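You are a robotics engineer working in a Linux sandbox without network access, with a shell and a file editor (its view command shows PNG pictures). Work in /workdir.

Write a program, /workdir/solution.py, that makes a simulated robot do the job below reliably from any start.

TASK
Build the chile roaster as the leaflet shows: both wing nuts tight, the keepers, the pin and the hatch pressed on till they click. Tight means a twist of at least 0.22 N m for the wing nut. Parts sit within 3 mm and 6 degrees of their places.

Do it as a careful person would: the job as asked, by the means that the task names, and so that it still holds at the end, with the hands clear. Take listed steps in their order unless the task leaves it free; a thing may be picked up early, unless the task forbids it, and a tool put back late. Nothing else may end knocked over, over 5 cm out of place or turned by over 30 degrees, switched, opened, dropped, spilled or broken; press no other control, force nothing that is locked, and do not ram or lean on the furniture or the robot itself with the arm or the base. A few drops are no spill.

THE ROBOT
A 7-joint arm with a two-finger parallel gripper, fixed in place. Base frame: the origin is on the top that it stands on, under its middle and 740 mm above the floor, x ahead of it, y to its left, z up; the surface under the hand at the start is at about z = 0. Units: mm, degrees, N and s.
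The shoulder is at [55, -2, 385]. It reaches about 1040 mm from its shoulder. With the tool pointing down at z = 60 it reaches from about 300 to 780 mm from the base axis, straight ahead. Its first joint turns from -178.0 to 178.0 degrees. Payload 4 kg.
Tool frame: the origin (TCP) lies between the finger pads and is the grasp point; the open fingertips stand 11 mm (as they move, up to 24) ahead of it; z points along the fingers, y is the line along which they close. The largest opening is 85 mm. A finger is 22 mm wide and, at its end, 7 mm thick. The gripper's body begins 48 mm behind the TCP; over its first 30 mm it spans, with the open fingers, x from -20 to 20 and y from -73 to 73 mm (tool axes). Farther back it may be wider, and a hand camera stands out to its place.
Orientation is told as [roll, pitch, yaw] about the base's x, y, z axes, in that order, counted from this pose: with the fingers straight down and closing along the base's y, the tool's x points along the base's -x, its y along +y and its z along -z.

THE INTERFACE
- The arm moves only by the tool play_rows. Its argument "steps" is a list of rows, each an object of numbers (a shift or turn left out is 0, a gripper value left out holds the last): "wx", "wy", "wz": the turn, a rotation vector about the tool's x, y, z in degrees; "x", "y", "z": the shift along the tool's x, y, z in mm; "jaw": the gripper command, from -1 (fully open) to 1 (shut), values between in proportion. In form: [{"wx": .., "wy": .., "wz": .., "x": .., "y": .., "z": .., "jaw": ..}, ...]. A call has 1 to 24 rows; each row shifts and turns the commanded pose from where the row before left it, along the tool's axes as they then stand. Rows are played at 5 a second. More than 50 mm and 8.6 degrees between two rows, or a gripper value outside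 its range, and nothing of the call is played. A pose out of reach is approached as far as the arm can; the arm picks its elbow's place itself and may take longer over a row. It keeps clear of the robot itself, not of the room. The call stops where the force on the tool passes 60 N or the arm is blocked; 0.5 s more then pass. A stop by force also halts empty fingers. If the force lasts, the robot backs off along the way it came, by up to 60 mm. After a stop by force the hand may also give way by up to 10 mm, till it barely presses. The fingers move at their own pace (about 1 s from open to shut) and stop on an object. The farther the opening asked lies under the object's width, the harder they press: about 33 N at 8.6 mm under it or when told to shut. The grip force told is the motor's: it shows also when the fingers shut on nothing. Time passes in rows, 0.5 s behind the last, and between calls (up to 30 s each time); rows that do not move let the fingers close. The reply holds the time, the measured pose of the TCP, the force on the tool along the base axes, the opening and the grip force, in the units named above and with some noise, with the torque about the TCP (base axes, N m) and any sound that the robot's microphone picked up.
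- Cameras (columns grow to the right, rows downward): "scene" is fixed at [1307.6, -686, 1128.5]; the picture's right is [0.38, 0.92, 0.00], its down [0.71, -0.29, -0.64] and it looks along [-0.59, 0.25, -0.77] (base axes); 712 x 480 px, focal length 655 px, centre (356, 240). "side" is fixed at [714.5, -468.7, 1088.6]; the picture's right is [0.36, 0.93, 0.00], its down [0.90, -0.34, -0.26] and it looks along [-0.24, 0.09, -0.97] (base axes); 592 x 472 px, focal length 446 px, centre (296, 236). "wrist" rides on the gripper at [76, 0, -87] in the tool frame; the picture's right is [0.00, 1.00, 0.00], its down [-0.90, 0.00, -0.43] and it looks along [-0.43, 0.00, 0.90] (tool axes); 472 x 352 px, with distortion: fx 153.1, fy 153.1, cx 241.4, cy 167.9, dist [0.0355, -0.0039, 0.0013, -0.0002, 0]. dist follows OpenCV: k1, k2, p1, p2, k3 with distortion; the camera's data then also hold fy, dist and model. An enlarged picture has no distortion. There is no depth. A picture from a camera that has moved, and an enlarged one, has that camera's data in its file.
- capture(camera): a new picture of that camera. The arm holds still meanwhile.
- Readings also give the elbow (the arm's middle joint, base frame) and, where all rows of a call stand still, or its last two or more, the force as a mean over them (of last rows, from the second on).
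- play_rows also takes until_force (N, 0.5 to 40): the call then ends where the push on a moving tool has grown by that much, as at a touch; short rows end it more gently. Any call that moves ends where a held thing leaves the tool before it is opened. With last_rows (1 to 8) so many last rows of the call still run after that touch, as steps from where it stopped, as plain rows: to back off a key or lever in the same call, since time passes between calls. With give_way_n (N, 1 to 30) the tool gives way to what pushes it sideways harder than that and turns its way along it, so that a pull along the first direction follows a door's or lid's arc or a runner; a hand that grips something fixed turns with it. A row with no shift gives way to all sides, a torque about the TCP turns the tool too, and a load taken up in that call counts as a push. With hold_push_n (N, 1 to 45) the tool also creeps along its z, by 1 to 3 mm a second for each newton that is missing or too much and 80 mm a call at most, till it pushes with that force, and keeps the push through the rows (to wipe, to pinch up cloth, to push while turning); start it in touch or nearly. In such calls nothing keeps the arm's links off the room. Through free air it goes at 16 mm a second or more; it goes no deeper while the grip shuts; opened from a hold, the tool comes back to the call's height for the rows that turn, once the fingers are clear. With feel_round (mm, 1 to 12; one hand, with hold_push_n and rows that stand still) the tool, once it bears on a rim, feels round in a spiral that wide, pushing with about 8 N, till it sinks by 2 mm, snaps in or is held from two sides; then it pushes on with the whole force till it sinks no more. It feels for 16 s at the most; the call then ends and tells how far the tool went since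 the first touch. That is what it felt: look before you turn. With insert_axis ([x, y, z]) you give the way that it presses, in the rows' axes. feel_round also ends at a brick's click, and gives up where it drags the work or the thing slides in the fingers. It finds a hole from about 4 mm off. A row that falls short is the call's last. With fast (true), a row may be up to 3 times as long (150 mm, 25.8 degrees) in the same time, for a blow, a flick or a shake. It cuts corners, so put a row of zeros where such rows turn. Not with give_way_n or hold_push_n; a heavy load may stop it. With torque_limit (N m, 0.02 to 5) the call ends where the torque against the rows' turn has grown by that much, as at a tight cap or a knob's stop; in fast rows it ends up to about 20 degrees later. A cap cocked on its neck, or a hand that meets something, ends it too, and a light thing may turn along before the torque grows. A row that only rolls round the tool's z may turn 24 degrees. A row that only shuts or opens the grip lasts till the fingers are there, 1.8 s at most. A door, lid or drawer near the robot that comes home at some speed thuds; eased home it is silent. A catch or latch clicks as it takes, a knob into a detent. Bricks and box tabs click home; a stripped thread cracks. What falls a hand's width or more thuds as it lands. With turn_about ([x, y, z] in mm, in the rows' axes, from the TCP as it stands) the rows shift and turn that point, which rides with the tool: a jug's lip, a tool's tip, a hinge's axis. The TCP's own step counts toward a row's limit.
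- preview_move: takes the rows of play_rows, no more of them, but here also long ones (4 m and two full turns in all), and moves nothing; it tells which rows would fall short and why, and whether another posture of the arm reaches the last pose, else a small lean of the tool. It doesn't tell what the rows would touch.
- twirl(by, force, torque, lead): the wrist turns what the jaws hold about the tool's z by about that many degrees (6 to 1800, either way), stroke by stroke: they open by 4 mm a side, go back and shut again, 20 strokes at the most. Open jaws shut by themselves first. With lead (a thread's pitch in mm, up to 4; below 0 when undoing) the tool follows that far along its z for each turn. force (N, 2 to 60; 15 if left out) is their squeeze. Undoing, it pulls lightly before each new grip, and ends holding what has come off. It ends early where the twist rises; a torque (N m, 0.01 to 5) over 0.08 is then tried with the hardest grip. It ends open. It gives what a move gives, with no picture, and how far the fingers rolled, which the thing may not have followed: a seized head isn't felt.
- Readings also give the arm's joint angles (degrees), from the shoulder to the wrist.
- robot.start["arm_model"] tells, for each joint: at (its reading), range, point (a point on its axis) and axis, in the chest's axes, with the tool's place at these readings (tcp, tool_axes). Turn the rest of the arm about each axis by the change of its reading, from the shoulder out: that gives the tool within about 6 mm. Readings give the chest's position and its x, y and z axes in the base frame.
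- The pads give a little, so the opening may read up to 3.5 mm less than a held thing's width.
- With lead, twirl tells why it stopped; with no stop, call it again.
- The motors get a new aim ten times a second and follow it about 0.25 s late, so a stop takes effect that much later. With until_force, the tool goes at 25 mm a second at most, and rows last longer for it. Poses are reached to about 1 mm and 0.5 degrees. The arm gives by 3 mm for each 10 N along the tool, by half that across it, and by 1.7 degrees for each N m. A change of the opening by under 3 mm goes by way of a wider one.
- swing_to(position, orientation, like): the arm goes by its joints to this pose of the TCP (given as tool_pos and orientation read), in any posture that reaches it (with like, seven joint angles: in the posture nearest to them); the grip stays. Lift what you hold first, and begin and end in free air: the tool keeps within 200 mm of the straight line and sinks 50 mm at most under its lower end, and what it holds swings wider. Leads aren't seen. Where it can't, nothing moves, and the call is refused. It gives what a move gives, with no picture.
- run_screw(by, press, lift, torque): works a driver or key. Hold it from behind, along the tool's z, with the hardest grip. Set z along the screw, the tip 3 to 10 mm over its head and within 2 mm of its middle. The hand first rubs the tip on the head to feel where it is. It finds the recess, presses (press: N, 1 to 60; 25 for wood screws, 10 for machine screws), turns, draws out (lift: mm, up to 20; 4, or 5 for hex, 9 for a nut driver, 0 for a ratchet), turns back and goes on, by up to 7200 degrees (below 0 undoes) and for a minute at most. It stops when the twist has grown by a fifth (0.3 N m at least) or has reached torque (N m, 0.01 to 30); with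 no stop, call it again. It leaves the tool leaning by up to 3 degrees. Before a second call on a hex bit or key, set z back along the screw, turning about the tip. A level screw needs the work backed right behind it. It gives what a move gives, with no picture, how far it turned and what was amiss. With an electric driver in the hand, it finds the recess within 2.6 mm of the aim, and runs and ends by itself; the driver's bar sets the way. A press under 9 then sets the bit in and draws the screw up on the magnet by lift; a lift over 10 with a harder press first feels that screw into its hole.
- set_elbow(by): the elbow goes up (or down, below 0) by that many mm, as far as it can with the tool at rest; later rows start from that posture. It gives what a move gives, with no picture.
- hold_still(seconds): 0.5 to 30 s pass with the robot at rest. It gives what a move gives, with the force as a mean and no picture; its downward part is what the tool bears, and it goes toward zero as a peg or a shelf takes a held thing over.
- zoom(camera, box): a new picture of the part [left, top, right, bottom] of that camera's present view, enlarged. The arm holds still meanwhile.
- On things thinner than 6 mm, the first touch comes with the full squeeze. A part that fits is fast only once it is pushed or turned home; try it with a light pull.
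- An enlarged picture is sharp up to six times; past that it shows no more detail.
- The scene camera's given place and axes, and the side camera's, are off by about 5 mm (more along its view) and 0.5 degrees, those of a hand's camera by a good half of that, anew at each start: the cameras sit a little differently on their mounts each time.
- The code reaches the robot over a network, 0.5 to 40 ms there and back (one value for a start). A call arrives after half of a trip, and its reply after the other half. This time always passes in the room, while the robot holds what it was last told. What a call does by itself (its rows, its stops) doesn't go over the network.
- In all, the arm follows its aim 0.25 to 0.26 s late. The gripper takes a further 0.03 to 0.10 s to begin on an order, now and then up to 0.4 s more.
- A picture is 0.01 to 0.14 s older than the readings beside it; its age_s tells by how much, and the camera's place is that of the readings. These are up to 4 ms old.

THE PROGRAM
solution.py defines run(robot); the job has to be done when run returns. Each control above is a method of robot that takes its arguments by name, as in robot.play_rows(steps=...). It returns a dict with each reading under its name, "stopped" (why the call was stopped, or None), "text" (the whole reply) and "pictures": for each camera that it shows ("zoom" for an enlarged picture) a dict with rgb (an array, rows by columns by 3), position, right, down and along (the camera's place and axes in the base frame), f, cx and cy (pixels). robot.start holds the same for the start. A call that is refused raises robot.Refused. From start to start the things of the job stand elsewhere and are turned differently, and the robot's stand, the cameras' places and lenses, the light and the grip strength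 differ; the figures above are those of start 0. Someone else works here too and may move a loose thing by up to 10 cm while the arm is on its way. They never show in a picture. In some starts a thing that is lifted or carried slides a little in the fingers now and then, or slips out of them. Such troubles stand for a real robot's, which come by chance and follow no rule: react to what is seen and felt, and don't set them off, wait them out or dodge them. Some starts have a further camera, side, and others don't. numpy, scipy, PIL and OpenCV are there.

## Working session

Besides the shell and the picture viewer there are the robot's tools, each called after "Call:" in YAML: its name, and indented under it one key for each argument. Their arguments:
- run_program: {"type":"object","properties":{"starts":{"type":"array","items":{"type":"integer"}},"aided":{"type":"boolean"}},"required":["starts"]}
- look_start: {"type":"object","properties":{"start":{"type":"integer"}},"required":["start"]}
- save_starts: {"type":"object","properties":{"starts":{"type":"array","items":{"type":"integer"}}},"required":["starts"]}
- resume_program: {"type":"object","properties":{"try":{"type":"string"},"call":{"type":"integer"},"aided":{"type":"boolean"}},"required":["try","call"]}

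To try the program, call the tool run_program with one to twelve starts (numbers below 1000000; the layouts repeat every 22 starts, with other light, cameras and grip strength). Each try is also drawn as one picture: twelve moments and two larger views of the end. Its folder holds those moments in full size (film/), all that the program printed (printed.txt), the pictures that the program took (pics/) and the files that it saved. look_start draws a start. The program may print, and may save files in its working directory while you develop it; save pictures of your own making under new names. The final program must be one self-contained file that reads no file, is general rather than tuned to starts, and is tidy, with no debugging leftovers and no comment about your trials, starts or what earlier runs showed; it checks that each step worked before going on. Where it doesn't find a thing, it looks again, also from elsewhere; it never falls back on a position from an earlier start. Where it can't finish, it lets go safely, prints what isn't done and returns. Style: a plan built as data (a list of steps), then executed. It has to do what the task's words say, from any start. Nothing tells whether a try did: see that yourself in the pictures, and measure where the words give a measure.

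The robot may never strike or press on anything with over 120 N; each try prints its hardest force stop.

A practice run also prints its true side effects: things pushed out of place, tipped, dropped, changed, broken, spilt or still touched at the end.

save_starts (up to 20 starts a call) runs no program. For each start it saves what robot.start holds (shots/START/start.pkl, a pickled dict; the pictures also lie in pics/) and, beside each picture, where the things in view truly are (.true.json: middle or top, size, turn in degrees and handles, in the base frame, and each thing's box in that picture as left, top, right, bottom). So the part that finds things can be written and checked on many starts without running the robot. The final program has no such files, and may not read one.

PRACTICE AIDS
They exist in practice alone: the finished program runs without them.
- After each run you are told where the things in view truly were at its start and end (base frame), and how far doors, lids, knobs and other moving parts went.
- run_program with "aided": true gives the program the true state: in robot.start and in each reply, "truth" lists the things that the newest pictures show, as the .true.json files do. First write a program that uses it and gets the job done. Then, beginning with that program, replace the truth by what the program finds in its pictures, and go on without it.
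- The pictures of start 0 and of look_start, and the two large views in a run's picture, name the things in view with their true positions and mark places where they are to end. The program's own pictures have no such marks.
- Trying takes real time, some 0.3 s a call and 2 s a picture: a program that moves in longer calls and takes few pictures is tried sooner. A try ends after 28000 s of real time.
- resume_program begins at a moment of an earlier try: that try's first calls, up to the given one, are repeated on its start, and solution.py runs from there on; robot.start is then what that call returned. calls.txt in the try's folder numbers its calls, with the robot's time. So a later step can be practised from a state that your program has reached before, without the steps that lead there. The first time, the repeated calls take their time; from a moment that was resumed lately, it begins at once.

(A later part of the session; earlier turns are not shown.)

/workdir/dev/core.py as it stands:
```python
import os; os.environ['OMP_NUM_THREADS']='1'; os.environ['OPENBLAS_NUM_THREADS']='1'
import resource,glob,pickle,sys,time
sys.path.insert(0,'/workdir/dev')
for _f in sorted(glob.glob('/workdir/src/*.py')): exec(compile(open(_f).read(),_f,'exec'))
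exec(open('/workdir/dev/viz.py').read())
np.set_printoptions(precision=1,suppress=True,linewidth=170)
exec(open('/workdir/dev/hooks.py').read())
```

```bash
cd /workdir; ls; wc -l src/*.py; cat solution.py | head -20
```

```text
dev
pics
runs
shots
solution.py
src
start0
   240 src/a_geometry.py
   158 src/b_models.py
   182 src/c_vision.py
   142 src/d_arm.py
   221 src/e_cell.py
   266 src/f_grips.py
   220 src/f_search.py
   218 src/g_eyes.py
   166 src/g_survey.py
   441 src/h_skills.py
   215 src/i_nut.py
   128 src/j_plan.py
  2597 total
exec(open('/workdir/dev/core.py').read())
keep_views=lambda v:None
exec(open('/workdir/dev/tumble.py').read())
STOP=720; LIMIT[0]=1000
def run(robot):
    random.seed(robot.start['tool_pos'][0])
    trials(robot,['nut',random.choice(['keeper','upright']),'nut','nut',random.choice(['keeper','upright']),'nut','nut'])
```

```bash
cd /workdir; cat src/f_search.py; cat src/f_grips.py
```

```text
# ----------------------------------------------------------------------------
# Finding a part anywhere: many guesses, judged by colours and edges, then fitted.
# ----------------------------------------------------------------------------

ON_TABLE = (0.3, 0.3, 8, 6, 6, 0.2)
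ANYHOW = (8, 8, 8, 6, 6, 6)
LOOKALIKES = {"drum": (X, 60), "keeper": (Y, 90)}
EDGE_SAMPLES = 48
BEARINGS = np.array([apply(turn(Z, 137.5 * i), (np.sqrt(1 - z * z), 0, z)) for i, z in enumerate(np.linspace(-0.99, 0.99, 120))])

# Brightness, redness and yellowness against the table, and how much they vary.
PAINTS = {
    "dark": ((0.33, -0.02, -0.05), (0.2, 0.14, 0.2)), "red": ((0.55, 0.85, 0.05), (0.4, 0.35, 0.25)),
    "gold": ((0.7, 0.18, 0.7), (0.5, 0.16, 0.33)), "wood": ((0.72, 0.23, 0.27), (0.4, 0.12, 0.15)),
    "steel": ((0.9, -0.02, -0.07), (0.55, 0.1, 0.15)), "mesh": ((0.7, -0.01, -0.03), (0.5, 0.1, 0.15)),
    "tan": ((0.8, 0.04, 0.0), (0.4, 0.09, 0.12)), "paper": ((0.8, 0.0, 0.0), (0.6, 0.2, 0.2)),
}


def tints(rgb):
    return np.dstack([rgb.mean(2), np.log(rgb[..., 0] / rgb[..., 1]), np.log(rgb[..., 1] / rgb[..., 2])])


@functools.cache
def sketches(shape):
    """What is seen of a shape from each bearing: points on edges and faces, the edges' directions, the faces' paints."""
    (P, D, *_, fine), (S, N, materials) = shape.edges, shape.skin
    names, paint, count = np.unique(materials, return_inverse=True, return_counts=True)
    points, directions, paints = [], [], []
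    for bearing in BEARINGS:
        eye = shape.middle + 700 * bearing
        i, rim = shape.facing(eye)
        i = evenly(np.repeat(i, (1 + rim[i]) * ~fine[i]), 150)
        i = evenly(i[~shape.hides(P[i], eye)], EDGE_SAMPLES)
        share = np.cumsum(np.maximum(0, N @ bearing) / np.sqrt(count[paint]))
        j = np.searchsorted(share, np.linspace(0.005, 0.995, 80) * share[-1])
        j = evenly(j[~shape.hides(S[j], eye)], 16)
        points.append(np.vstack([P[i], S[j]]).T), directions.append(D[i].T), paints.append(paint[j])
    return np.float32(points), np.float32(directions), np.array(paints), names


class Clues:
    """The colours and edges of one view, at grain mm to the pixel, without what the scenery explains."""

    def __init__(self, view, scenery, grain=1.2):
        self.view, self.painted = view, {}
        depth = view.project(view.lift(view.size / 2, 0))[1]
        self.scale = min(1.0, depth / view.f / grain)
        self.per_mm = self.scale * view.f / depth
        self.rgb = cv2.resize(view.rgb, None, fx=self.scale, fy=self.scale, interpolation=cv2.INTER_AREA)
        rgb = self.rgb[::4, ::4].astype(np.float32) + 8
        light, red, yellow = tints(rgb).transpose(2, 0, 1)
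        pale = (np.abs(red - 0.04) < 0.12) & (np.abs(yellow - 0.08) < 0.17) | (light == light.max())
        self.white = np.median(rgb[pale & (light >= np.median(light[pale]))], 0)
        image = cv2.GaussianBlur(np.sqrt(self.rgb.astype(np.float32) + 12), (0, 0), 0.7)
        gx, gy = (cv2.Sobel(image, -1, *order) / 8 for order in ((1, 0), (0, 1)))
        self.slopes = cv2.merge([part.sum(2) for part in (gx * gx + gy * gy, gy * gy - gx * gx, -2 * gx * gy)])
        self.free = np.pad(np.ones(np.subtract(self.rgb.shape[:2], 2), np.uint8), 1)
        self.ledges = np.zeros_like(self.free)
        for shape, pose in view.blockers:
            self.hide(shape, pose, wholly=True)
        for shape, pose in scenery:
            self.hide(shape, pose)

    def paint(self, material):
        """How well each pixel's colour suits this material, from 0 to 255."""
        if material not in self.painted:
            mean, spread = np.float32(PAINTS[material])
            rgb = cv2.GaussianBlur(self.rgb, (0, 0), 0.7).astype(np.float32) + 8
            miss = norm((tints(rgb / self.white) - mean) / spread) / 1.2
            self.painted[material] = (255 / (1 + np.square(miss * miss * miss))).astype(np.uint8)
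        return self.painted[material]

    def pixels(self, points):
        return np.clip((self.view.project(points)[0] + 0.5) * self.scale - 0.5, -2e4, 2e4).round().astype(np.int32)

    def hide(self, shape, pose, wholly=False):
        """Takes a known thing out of the search (its outlines, and what has its colour within them) and notes its flat tops."""
        for material, corners in [*shape.pieces, *((None, line) for line, _ in shape.marks)]:
            points = apply(pose, corners)
            if self.view.project(points)[1].max() > 1:
                hull = cv2.convexHull(self.pixels(points))
                if wholly or material == "paper":
                    cv2.fillConvexPoly(self.free, hull, 0)
                elif material:
                    self.free[cv2.fillConvexPoly(np.zeros_like(self.free), hull, 255) & cv2.erode(self.paint(material), None) > 40] = 0
                    top = points[points[:, 2] > points[:, 2].max() - 2]
                    cv2.fillConvexPoly(self.ledges, cv2.convexHull(self.pixels(top)), round(top[:, 2].mean()))
                cv2.polylines(self.free, [hull], True, 0, int(4 * self.per_mm) + 1)

    def prepare(self, shape):
        """Works out the maps by which guesses at this shape are judged: edge directions, compact blobs and paints."""
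        blur, slopes = float(np.clip(shape.radius / 25, 1.0, 4.0) * self.per_mm), self.slopes * self.free[..., None]
        size, mix, diagonal = cv2.split(cv2.GaussianBlur(slopes, (0, 0), blur))
        self.slant = (mix + 1j * diagonal) * self.free / (size + 0.08 / blur)
        window = int(1.5 * shape.radius * self.per_mm) + 1
        size, mix, diagonal = cv2.split(cv2.blur(slopes, (window, window)))
        self.compact = np.clip((size - np.hypot(mix, diagonal)) / (size + 1 / window) / 0.3, 0, 1)
        self.shape, self.paints = shape, np.array([self.paint(name) * self.free for name in sketches(shape)[3]])

    def seeds(self, material, count, rng):
        """Random pixels of this colour in blobs that no known thing explains, and the height of a ledge near each."""
        weight = np.cumsum(self.free * self.compact ** 3 * self.paint(material), dtype=float)
        rows, columns = np.unravel_index(np.searchsorted(weight, rng.random(count) * weight[-1]), self.free.shape)
        near = rng.normal((rows, columns), 12 * self.per_mm).astype(int)
        return (np.c_[columns, rows] + 0.5) / self.scale - 0.5, self.ledges.take(np.ravel_multi_index(near, self.free.shape, "clip"))

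    def judge(self, poses):
        """For each pose: how its edges agree and how much they count, then the same for its colours."""
        view, (points, directions, paints, _) = self.view, sketches(self.shape)
        to_camera = inverse(view.pose) @ poses
        eye = -np.einsum("hji,hj->hi", to_camera[:, :3, :3], to_camera[:, :3, 3])
        k = ((eye - self.shape.middle) @ BEARINGS.T).argmax(1)
        (cx, cy), f = (view.centre + 0.5) * self.scale, view.f * self.scale
        lens = np.float32([[f, 0, cx], [0, f, cy], [0, 0, 1]] @ to_camera[:, :3])
        u, v, depth = (lens[..., :3] @ points[k] + lens[..., 3:]).transpose(1, 0, 2)
        u, v = u / np.maximum(depth, 1), v / np.maximum(depth, 1)
        rows, columns = self.free.shape
        at = np.clip(v, 0, rows - 1).astype(np.int32) * columns + np.clip(u, 0, columns - 1).astype(np.int32)
        du, dv, dw = (lens[..., :3] @ directions[k]).transpose(1, 0, 2)
        n, free = EDGE_SAMPLES, self.free.take(at)
        du, dv, seen = du - u[:, :n] * dw, dv - v[:, :n] * dw, self.slant.take(at[:, :n])
        slant = np.array([du * du - dv * dv, 2 * du * dv]) / (du * du + dv * dv + 1e-6)
        slant -= 0.7 * slant.mean(2, keepdims=True)
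        edges = seen.real * slant[0] + seen.imag * slant[1]
        colours = self.paints.take(at[:, n:] + paints[k] * rows * columns) * self.compact.take(at[:, n:])
        return np.array([edges.mean(1), 0.1 + 0.9 * free[:, :n].mean(1), colours.mean(1) / 255, 0.1 + 0.9 * free[:, n:].mean(1)])


def likeness(clues, poses):
    """How much the views look as if the shape stood at each pose."""
    sums = np.hstack([sum(clue.judge(part) for clue in clues) for part in np.array_split(poses, len(poses) // 1000 + 1)])
    return np.maximum(0, sums[0] / sums[1]) * sums[2] / sums[3]


def moves(turns, shifts):
    T = np.tile(ORIGIN, (len(turns), 1, 1))
    T[:, :3, :3], T[:, :3, 3] = Rotation.from_rotvec(turns, degrees=True).as_matrix(), shifts
    return T


def guesses(kind, clues, rng, count=13000):
    """Resting poses, on the table or on something, that put a point of the part on a pixel of its colour."""
    rests = np.array(FIRM_RESTS[kind][:1] + FIRM_RESTS[kind] + OTHER_RESTS[kind])
    P, _, materials = SHAPES[kind].skin
    key = min(set(materials), key=list(PAINTS).index)
    poses, n = [], count * min(3, len(rests)) // len(clues)
    for clue in clues:
        (pixels, ledges), lot = clue.seeds(key, n, rng), rng.random(n)
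        heights = np.where(lot < 0.12, 125 * rng.random(n) ** 2, ledges * (lot > 0.3)) * (kind not in STANDING)
        T = moves(rng.uniform(-180, 180, (n, 1)) * Z, heights[:, None] * Z) @ rests[rng.integers(len(rests), size=n)]
        points = np.einsum("nij,nj->ni", T[:, :3, :3], rng.choice(P[materials == key], n)) + T[:, :3, 3]
        T[:, :3, 3] += clue.view.lift(pixels, points[:, 2:]) - points
        poses.append(T)
    return np.concatenate(poses)


def scattered(shape, pose, count=60000):
    """Poses round this one, shifted, tipped and turned."""
    rng = np.random.default_rng(0)
    tipped = moves(rng.normal(0, 35, (count, 3)), rng.normal(apply(pose, shape.middle), 7 + shape.radius / 10, (count, 3)))
    return tipped @ moves(rng.uniform(-180, 180, (count, 1)) * Z, 0) @ placed(pose, 0 * X) @ shift(-shape.middle)


def climb(shape, clues, poses, rng, may_tip):
    """Improves the most promising of the poses; returns the best few, and whether each has left its rest."""
    def floors(poses):
        return (poses[:, 2, :3] @ shape.corners.T).min(1) + poses[:, 2, 3]

    poses = poses[np.argsort(-likeness(clues, poses))[:1500]]
    cells = np.c_[poses[:, :3, 3] / (0.4 * shape.radius), poses[:, :3, :3].reshape(-1, 9) / 0.6].round()
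    poses = np.tile(poses[np.sort(np.unique(cells, axis=0, return_index=True)[1])[:60]], (2, 1, 1))
    loose = may_tip & ((np.arange(len(poses)) < len(poses) / 2) | (floors(poses) > 0.5))
    for size, keep in ((1, 80), (0.7, 50), (0.5, 36), (0.4, 30), (0.3, 24), (0.2, 24), (0.12, 24)):
        children = 2400 // len(poses)
        free = np.repeat(loose, children)
        noise = size * rng.normal(size=(len(free), 6)) * np.where(free[:, None], 0.7, (0, 0, 1, 1, 1, 0))
        noise[::children] = 0
        parents = np.repeat(poses, children, 0)
        middles = parents[:, :3, :3] @ shape.middle + parents[:, :3, 3]
        parents[:, :3, 3] -= middles
        trials = moves(noise[:, :3] * np.clip(600 / shape.radius, 3, 14), middles + noise[:, 3:] * (3 + shape.radius / 20)) @ parents
        trials[:, 2, 3] -= np.minimum(0, floors(trials)) * free
        scores = likeness(clues, trials).reshape(len(poses), children) * np.where(loose, 0.85, 1)[:, None]
        best = np.argsort(-scores.max(1))[:keep]
        poses, loose = trials[best * children + scores[best].argmax(1)], loose[best]
    return poses, loose


def right_way_up(kind, body, views, scenery):
    """Of the turns of a part that look much alike, the one that fits best; upright wins a close call."""
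    axis, step = LOOKALIKES.get(kind, (Z, 360))
    poses = [body.pose @ turn_about(body.shape.middle, axis, angle) for angle in range(step, 360, step)]
    bodies = [Body(body.shape, shift(0, 0, lowest(body.parts) - lowest([(body.shape, pose)])) @ pose, body.doubt) for pose in poses]
    for other in bodies:
        fit([other], views, scenery, reach=2)
    return max([body, *bodies], key=lambda body: body.support + 0.04 * (body.pose[2, 2] > 0.9)).pose


def locate(kind, clues, scenery, allowed, poses=None):
    """How sure the best fit of a part of this kind among the allowed places is, and its pose."""
    shape, rng, views = SHAPES[kind], np.random.default_rng(0), [clue.view for clue in clues]
    for clue in clues:
        clue.prepare(shape)
    poses = guesses(kind, clues, rng) if poses is None else poses
    poses = poses[allowed(poses[:, :3, :3] @ shape.middle + poses[:, :3, 3])]
    tried, found = [], []
    for pose, loose in zip(*climb(shape, clues, poses, rng, kind not in STANDING)) if len(poses) else ():
        alike = [was for other, was in tried if shape.distance(apply(inverse(other) @ pose, shape.cloud)).max() < 3]
        if len(tried) < 7 and loose not in alike and (kind in STANDING or all(gap(shape, pose, *other, 0) > -2.5 for other in scenery)):
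            tried.append((pose, loose))
            body = Body(shape, pose, ANYHOW if loose else ON_TABLE)
            fit([body], views, scenery, reach=3 + shape.radius / 25)
            look = likeness(clues, body.pose[None])[0]
            DBG.append((kind, loose, body.support, body.samples, look, body.pose))
            found.append((body.support * look ** 0.25 * (0.9 if loose else 1), body))
    score, body = max(found, key=lambda option: option[0], default=(0.0, None))
    return score, body and right_way_up(kind, body, views, scenery)


# ----------------------------------------------------------------------------
# How parts rest and are gripped, and the search for grips that lead a part to its place.
# ----------------------------------------------------------------------------

STAND_OFF = 70.0     # the hand comes in along its fingers from this far
REGRIP_COST = 12.0
STEEPEST = 66        # the hand leans by no more than this over the table
STANDING = ("base", "holder", "leaflet")     # these are always found upright on the table


def resting(kind, down):
    """The pose over the origin of a part that lies on the face of its hull nearest to this direction."""
    shape = SHAPES[kind]
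    faces = ConvexHull(shape.corners).equations[:, :3]
    down = faces[np.argmax(faces @ unit(np.array(down, float)))] if np.count_nonzero(down) > 1 else down
    pose = turn(unit(cross(down, -Z) + 1e-6 * X), angle_between(down, -Z)) @ shift(-shape.middle)
    return shift(0, 0, -lowest([(shape, pose)])) @ pose


def make_rests():
    """For each part, the firm poses that it may be put down in, and others that it may be found in."""
    faces = {
        "upright": ([-Z, -X, (0, 0.97, 0.25), (0, -0.97, 0.25)], [(0.9, 0, 0.45)]),
        "nut": ([-Z], [(0.3, 0.95, 0.1), (-0.3, 0.95, 0.1), Y, Z]),
        "spreader": ([-Z, Z, Y], []),
        "drum": ([-Z, Z, *((0, s * 0.87, t * 0.5) for s in (-1, 1) for t in (-1, 1))], []),
        "keeper": ([-Z, Z, X], [Y]),
        "crank": ([(0.02, 1, -0.04), (0.02, -1, -0.04), (-0.98, 0, -0.2)], [-Z, -X]),
        "pin": ([X, Z], [-Z]),
        "hatch": ([-Z], [(0, 0.8, 0.6), (0.4, 0, 0.9)]),
    }
    firm, other = ({kind: [resting(kind, down) for down in groups[i]] for kind, groups in faces.items()} for i in (0, 1))
    return firm | {kind: [ORIGIN] for kind in STANDING}, other | {kind: [] for kind in STANDING}


FIRM_RESTS, OTHER_RESTS = make_rests()


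@dataclass(eq=False)
class Grip:
    """pose: the tool in the part's frame. Only an exact grip serves to fit the part. graze: mm less to keep off the table."""
    pose: np.ndarray
    width: float
    spare: float
    cost: float
    exact: bool = False
    graze: float = 0.0


def grips(centre, across, toward, width, depths, leans=range(-165, 181, 15), sides=(0,), spare=(22, 10), cost=0.0, exact=True):
    """Grips that close along across, with the fingertips each of the depths past the centre."""
    for sign, lean, side, (i, depth), (j, extra) in itertools.product((1, -1), leans, sides, enumerate(depths), enumerate(spare)):
        pose = frame(sign * across, apply(turn(across, lean), toward), centre) @ shift(side, 0, depth - tip_reach(width))
        yield Grip(pose, width, min(extra, 85 - width), cost + 0.6 * i + 0.8 * j + abs(side) / 8, exact)


def round_grips(centre, axis, width, depths, **options):
    """The grips across a round piece, from all sides."""
    first = cross(axis, Y)
    return [grip for angle in range(0, 180, 30) for grip in grips(centre, apply(turn(axis, angle), first), -axis, width, depths, **options)]


def make_grips():
    edgewise = (0, -7, 7)
    return {
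        "upright": [*grips((-33, 0, 85), X, -Z, 5.8, (14,), spare=(30, 14)),
                    *grips((-33, 0, 100), Y, -Z, 33.8, (10, 1), cost=2, exact=False),
                    *grips((6, 0, 2.4), Z, -X, 4.8, (12,), range(-60, 61, 15), exact=False),
                    *(grip for s in (-1, 1) for grip in grips((-2, s * 30, 2.4), Z, -s * Y, 4.8, (10,), range(-90, 91, 15), exact=False))],
        "nut": [*grips((0, 0, 8), Y, -Z, 14, (5, 1), range(-60, 61, 15)),
                *grips((0, 0, 18), Y, -Z, 3.2, (4,), range(-15, 16, 15), cost=2),
                *grips((0, 0, 18), Y, -Z, 3.2, (5,), range(-45, 46, 15), (-9, 9), exact=False),
                *grips((0, 0, 16), X, -Z, 35.6, (10, 4), sides=edgewise, cost=0.5)],
        "spreader": [grip for x in (0, -16, 16) for grip in grips((x, 0, 9), Y, -Z, 53.8, (6, 2, -2), cost=abs(x) / 30)]
        + [grip for x in (-52, 52) for grip in grips((x, 0, 9), Y, -Z, 53.8, (6, 2, -2), range(-45, 46, 15), cost=1, exact=False)]
        + [grip for s in (-1, 1) for grip in grips((0, s * 16, 8), Z, -s * Y, 16, (6,), range(-60, 61, 15), exact=False)],
        "drum": [grip for s in (-1, 1) for grip in grips((s * 58.7, 0, 45.7), X, -Z, 12.6, (26, 16), range(-20, 21, 10), spare=(20, 10))]
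        + [grip for s in (-1, 1) for grip in round_grips((s * 85.5, 0, 0), X, 15.8, (9,), leans=(-90, 90), cost=6, exact=False)],
        "keeper": [*grips((0, 0, 10), Y, -Z, 43.8, (7, 3), sides=edgewise),
                   *grips((0, 0, 10), X, -Z, 15.2, (7, 3), sides=edgewise, cost=0.5),
                   *grips((0, 0, 8.5), Z, X, 17, (5,), exact=False)],
        "crank": [*round_grips((12, 0, 0), X, 22.2, (8, 4), leans=(-90, -75, -60, -45, 45, 60, 75, 90)),
                  *round_grips((38, 0, -50), X, 18.4, (7, 3, -0.5), leans=range(-105, 106, 15), cost=1),
                  *grips((7.5, 0, 0), X, -Z, 15, (8, 4), range(-105, 106, 15), cost=1, exact=False),
                  *round_grips((54, 0, -50), X, 18.4, (10, 5), leans=range(-60, 61, 15), cost=1.5)],
        "pin": [*round_grips((0, 0, 31), Z, 14, (7, 3.5), sides=edgewise), *round_grips((0, 0, 28.5), Z, 14, (5,), cost=1),
                *round_grips((0, 0, 28.5), Z, 14, (5,), leans=(-135, -120, 120, 135), sides=(-6.5, 6.5), exact=False)],
        "hatch": round_grips((0, 0, 22), Z, 20, (10, 6, 2), leans=range(-75, 76, 15))
        + [*grips((0, 0, 7), Y, -Z, 47.4, (5,), sides=(0, -20, 20), cost=2, exact=False)],
        "holder": [*grips((-28, 20, 76), Y, -Z, 23.6, (12,), range(-60, 61, 15))],
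    }


GRIPS = make_grips()


def pinch(points, tip):
    """The middle and width of these points, in the tool's axes, short of this depth, and how askew the pads would meet them."""
    points = points[points[:, 2] < tip]
    low, high = points[:, 1].min(), points[:, 1].max()
    one, other = (points[np.abs(points[:, 1] - side) < 0.7][:, ::2] for side in (low, high))
    offset = np.maximum(0, np.maximum(one.min(0) - other.max(0), other.min(0) - one.max(0)))
    return (low + high) / 2, high - low, norm(offset) / (high - low + 1)


def rough_grips(thing):
    """Grips from above on any piece of a thing, however it lies, that the pads meet squarely and well within their edges."""
    cloud, found = np.vstack([thing.shape.cloud, thing.shape.skin[0]]), []
    slants = [(0, 0), *itertools.product((15, 30, 45), range(0, 360, 45))]
    for (lean, heading), spin in itertools.product(slants, range(0, 180, 12)):
        axes = placed(inverse(thing.pose), 0 * X) @ turn(Z, heading) @ turn(Y, lean) @ turn(Z, spin) @ DOWN
        points = cloud @ axes[:3, :3]
        for x, depth in itertools.product(np.linspace(points[:, 0].min() - 3, points[:, 0].max() + 3, 7), (6, 9, 13, 20)):
            inner, band = (points[np.abs(points[:, 0] - x) < half] for half in (9, 11))
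            tip = inner[:, 2].min() + depth
            (y, width, askew), held = pinch(band, tip), pinch(inner, tip - 2)[1]
            if 2.5 < width < min(held + 0.7, 76) and askew < 0.25:
                cost = 6 + 8 * askew + (lean / 32) ** 2 + 12 / depth + abs(x - points[:, 0].mean()) / 15
                pose = axes @ shift(x, y, tip - tip_reach(width))
                found += [Grip(pose @ turn(Z, side), width, spare, cost + 8 / spare) for side in (0, 180) for spare in (12, 6)]
    return sorted(found, key=lambda grip: grip.cost + random.random())[:600]


def grazing_grips(nut):
    """Grips across the wings of a nut on its side, with one fingertip on the table to catch the low wing."""
    wings, axis = nut.pose[:3, 0], nut.pose[:3, 2] * (1, 1, 0)
    across = wings * (1, 1, 0.3)
    fingers = cross(across, axis) * -np.sign(cross(across, axis)[2])
    for up, side in itertools.product((18, 23), (1, -1)):
        tool = frame(side * across, fingers, apply(nut.pose, up * Z))
        tool = tool @ shift(0, 0, lowest([(hand_at(35), tool)]) + 1)
        yield Grip(inverse(nut.pose) @ tool, 35, 10, up / 10 + random.random(), graze=3)


def makeshift_grips(thing):
    if thing.kind == "nut" and abs(thing.pose[2, 2]) < 0.25:
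        return list(grazing_grips(thing))
    return [] if thing.kind == "drum" else rough_grips(thing)


@functools.cache
def suits(kind, grip):
    """Whether the shut hand keeps off the rest of the part; the drum is hollow."""
    return kind == "drum" and grip.exact or gap(hand_at(grip.width + 1), grip.pose, SHAPES[kind], ORIGIN, 1) > -0.2


@dataclass(eq=False)
class Station:
    """A part's place in its host's frame, the direction that it comes in along, and how far it goes in.

    The part may be let go as much as slack short of its place.
    """
    host: Thing
    place: np.ndarray
    along: np.ndarray = field(default_factory=lambda: -Z)
    stroke: float = 25.0
    cost: float = 0.0
    slack: float = 0.0

    @property
    def pose(self):
        return self.host.pose @ self.place

    @property
    def way(self):
        return self.host.pose[:3, :3] @ self.along

    def release(self, shape, grip):
        """Where a part is let go on the table: tipped on its edge if the hand would lean too far. None if it would fall over."""
        place, fingers = self.place, (self.place @ grip.pose)[:3, 2]
        tip = angle_between(fingers, -Z) - STEEPEST + 3
        if tip > 3:
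            corners, centre = apply(place, shape.corners), apply(place, shape.centre)
            plumb = centre[:2] + unit(fingers[:2]) * centre[2] * np.tan(np.radians(tip + 7))
            if cv2.pointPolygonTest(cv2.convexHull(np.float32(corners[corners[:, 2] < 1.5, :2])), plumb.tolist(), False) < 0:
                return None
            tipped = turn(unit(cross(fingers, -Z)), tip)
            edge = corners[apply(tipped, corners)[:, 2].argmin()]
            place = shift(*edge[:2], 0) @ tipped @ shift(-edge) @ place
        return replace(self, place=shift(self.slack * Z) @ place)


def awkwardness(cell, thing, station, grip, least=1.4):
    """How tight or strained it is to hold the thing at the station with this grip; None if under least mm are left."""
    tool = station.pose @ grip.pose
    shut, opened = hand_at(grip.width + 1), hand_at(grip.width + grip.spare)
    if lowest([(shut, tool), (opened, tool)]) < least - grip.graze:
        return None
    back, lifted = tool @ shift(0, 0, -STAND_OFF), shift(-station.way * (station.stroke + 15)) @ tool
    postures = [posture(pose) for pose in (tool, back, lifted)]
    if any(q is None or abs(roll(q) - roll(postures[0])) > 70 for q in postures):
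        return None
    shapes = [(opened, tool + t * (back - tool)) for t in (0, 0.2, 0.4, 0.7, 1)]
    shapes += [(shut, tool + t * (lifted - tool)) for t in np.linspace(0, 1, int(station.stroke / 10) + 3)]
    room = cell.room(shapes, 10, [thing])
    if room < least or not all(cell.arm_is_free(q) for q in postures[:2]):
        return None
    q = postures[0]
    return (10 - room) ** 2 / 25 + max(0, abs(q[6]) - 135) / 25 + max(0, 28 - q[3]) / 20 + abs(q[2]) / 50


def can_grip(cell, thing, pose):
    """Whether an easy grip would take the thing at this pose."""
    station = Station(cell.one("stand"), pose, stroke=6)
    easy = [grip for grip in GRIPS[thing.kind] if grip.cost < 1.5 and grip.pose[:3, 2] @ pose[2, :3] < -0.7]
    return any(suits(thing.kind, grip) and awkwardness(cell, thing, station, grip) is not None for grip in easy)


def find_route(cell, thing, start, stops, goals, makeshift=False):
    """The easiest way from start to one of the goals: its cost, its first grip and the station that this leads to.

    The search runs over grips and stations in turn; what a link really costs is worked out when its turn comes.
    A makeshift way may be longer, begin with any grip that there is room for, and let the thing tip into its rests.
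    """
    family = GRIPS[thing.kind] + (makeshift_grips(thing) if makeshift else [])
    fingers, own = np.array([grip.pose[:3, 2] for grip in family]), np.array([grip.cost for grip in family])
    order, queue, done = itertools.count(), [], {start}

    @functools.cache
    def leaning(station, tipping=False):
        lean = np.degrees(np.arccos(np.clip(-fingers @ station.pose[2, :3], -1, 1)))
        limit = 135 if tipping else 92 if station in goals or station.host.kind != "stand" else STEEPEST
        return np.where(lean < limit, (lean / 32) ** 2 + 5 * tipping * (lean > STEEPEST) + station.cost, np.inf)

    def links(node, cost):
        """The links that lead on from a station or a grip's number, the most promising first."""
        if isinstance(node, Station):
            costs = cost + leaning(node) + own
            for i in np.argsort(costs + to_goal):
                yield costs[i] + to_goal[i], costs[i], i, node, i
        else:
            costs = [(cost + leaning(goal)[node], goal) for goal in goals * family[node].exact]
            costs += [(cost + REGRIP_COST + leaning(stop, makeshift)[node], stop) for stop in stops]
            for total, station in sorted(costs, key=lambda link: link[0]):
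                yield total, total, station, station if station in goals else station.release(thing.shape, family[node]), node

    def offer(source, path):
        link = next(source, None)
        if link is not None and link[0] < (8 if makeshift else 4) * REGRIP_COST:
            heapq.heappush(queue, (link[0], next(order), *link[1:], path, source))

    to_goal = np.min([leaning(goal) for goal in goals], 0) + [0 if grip.exact else np.inf for grip in family]
    to_goal = np.minimum(to_goal, REGRIP_COST)
    offer(links(start, 0.0), ())
    best = (np.inf,)
    for tries in range(100000):
        if not queue or queue[0][0] > best[0] - tries / 120:
            break
        total, _, cost, node, station, i, path, source = heapq.heappop(queue)
        if source is not None:
            offer(source, path)
            is_new = station and node not in done and suits(thing.kind, family[i])
            extra = awkwardness(cell, thing, station, family[i]) if is_new else None
            if extra is not None and node in goals:
                best = min(best, (cost + extra, next(order), family[path[0]], (*path, node)[1]))
            elif extra is not None:
                heapq.heappush(queue, (total + extra, next(order), cost + extra, node, station, i, path, None))
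        elif node not in done:
            done.add(node)
            offer(links(node, cost), (*path, node))
    DBG.append(tries)
    if best[0] == np.inf:
        raise Setback(f"no grip leads the {thing.kind} to its place")
    return best[0], *best[2:]
```

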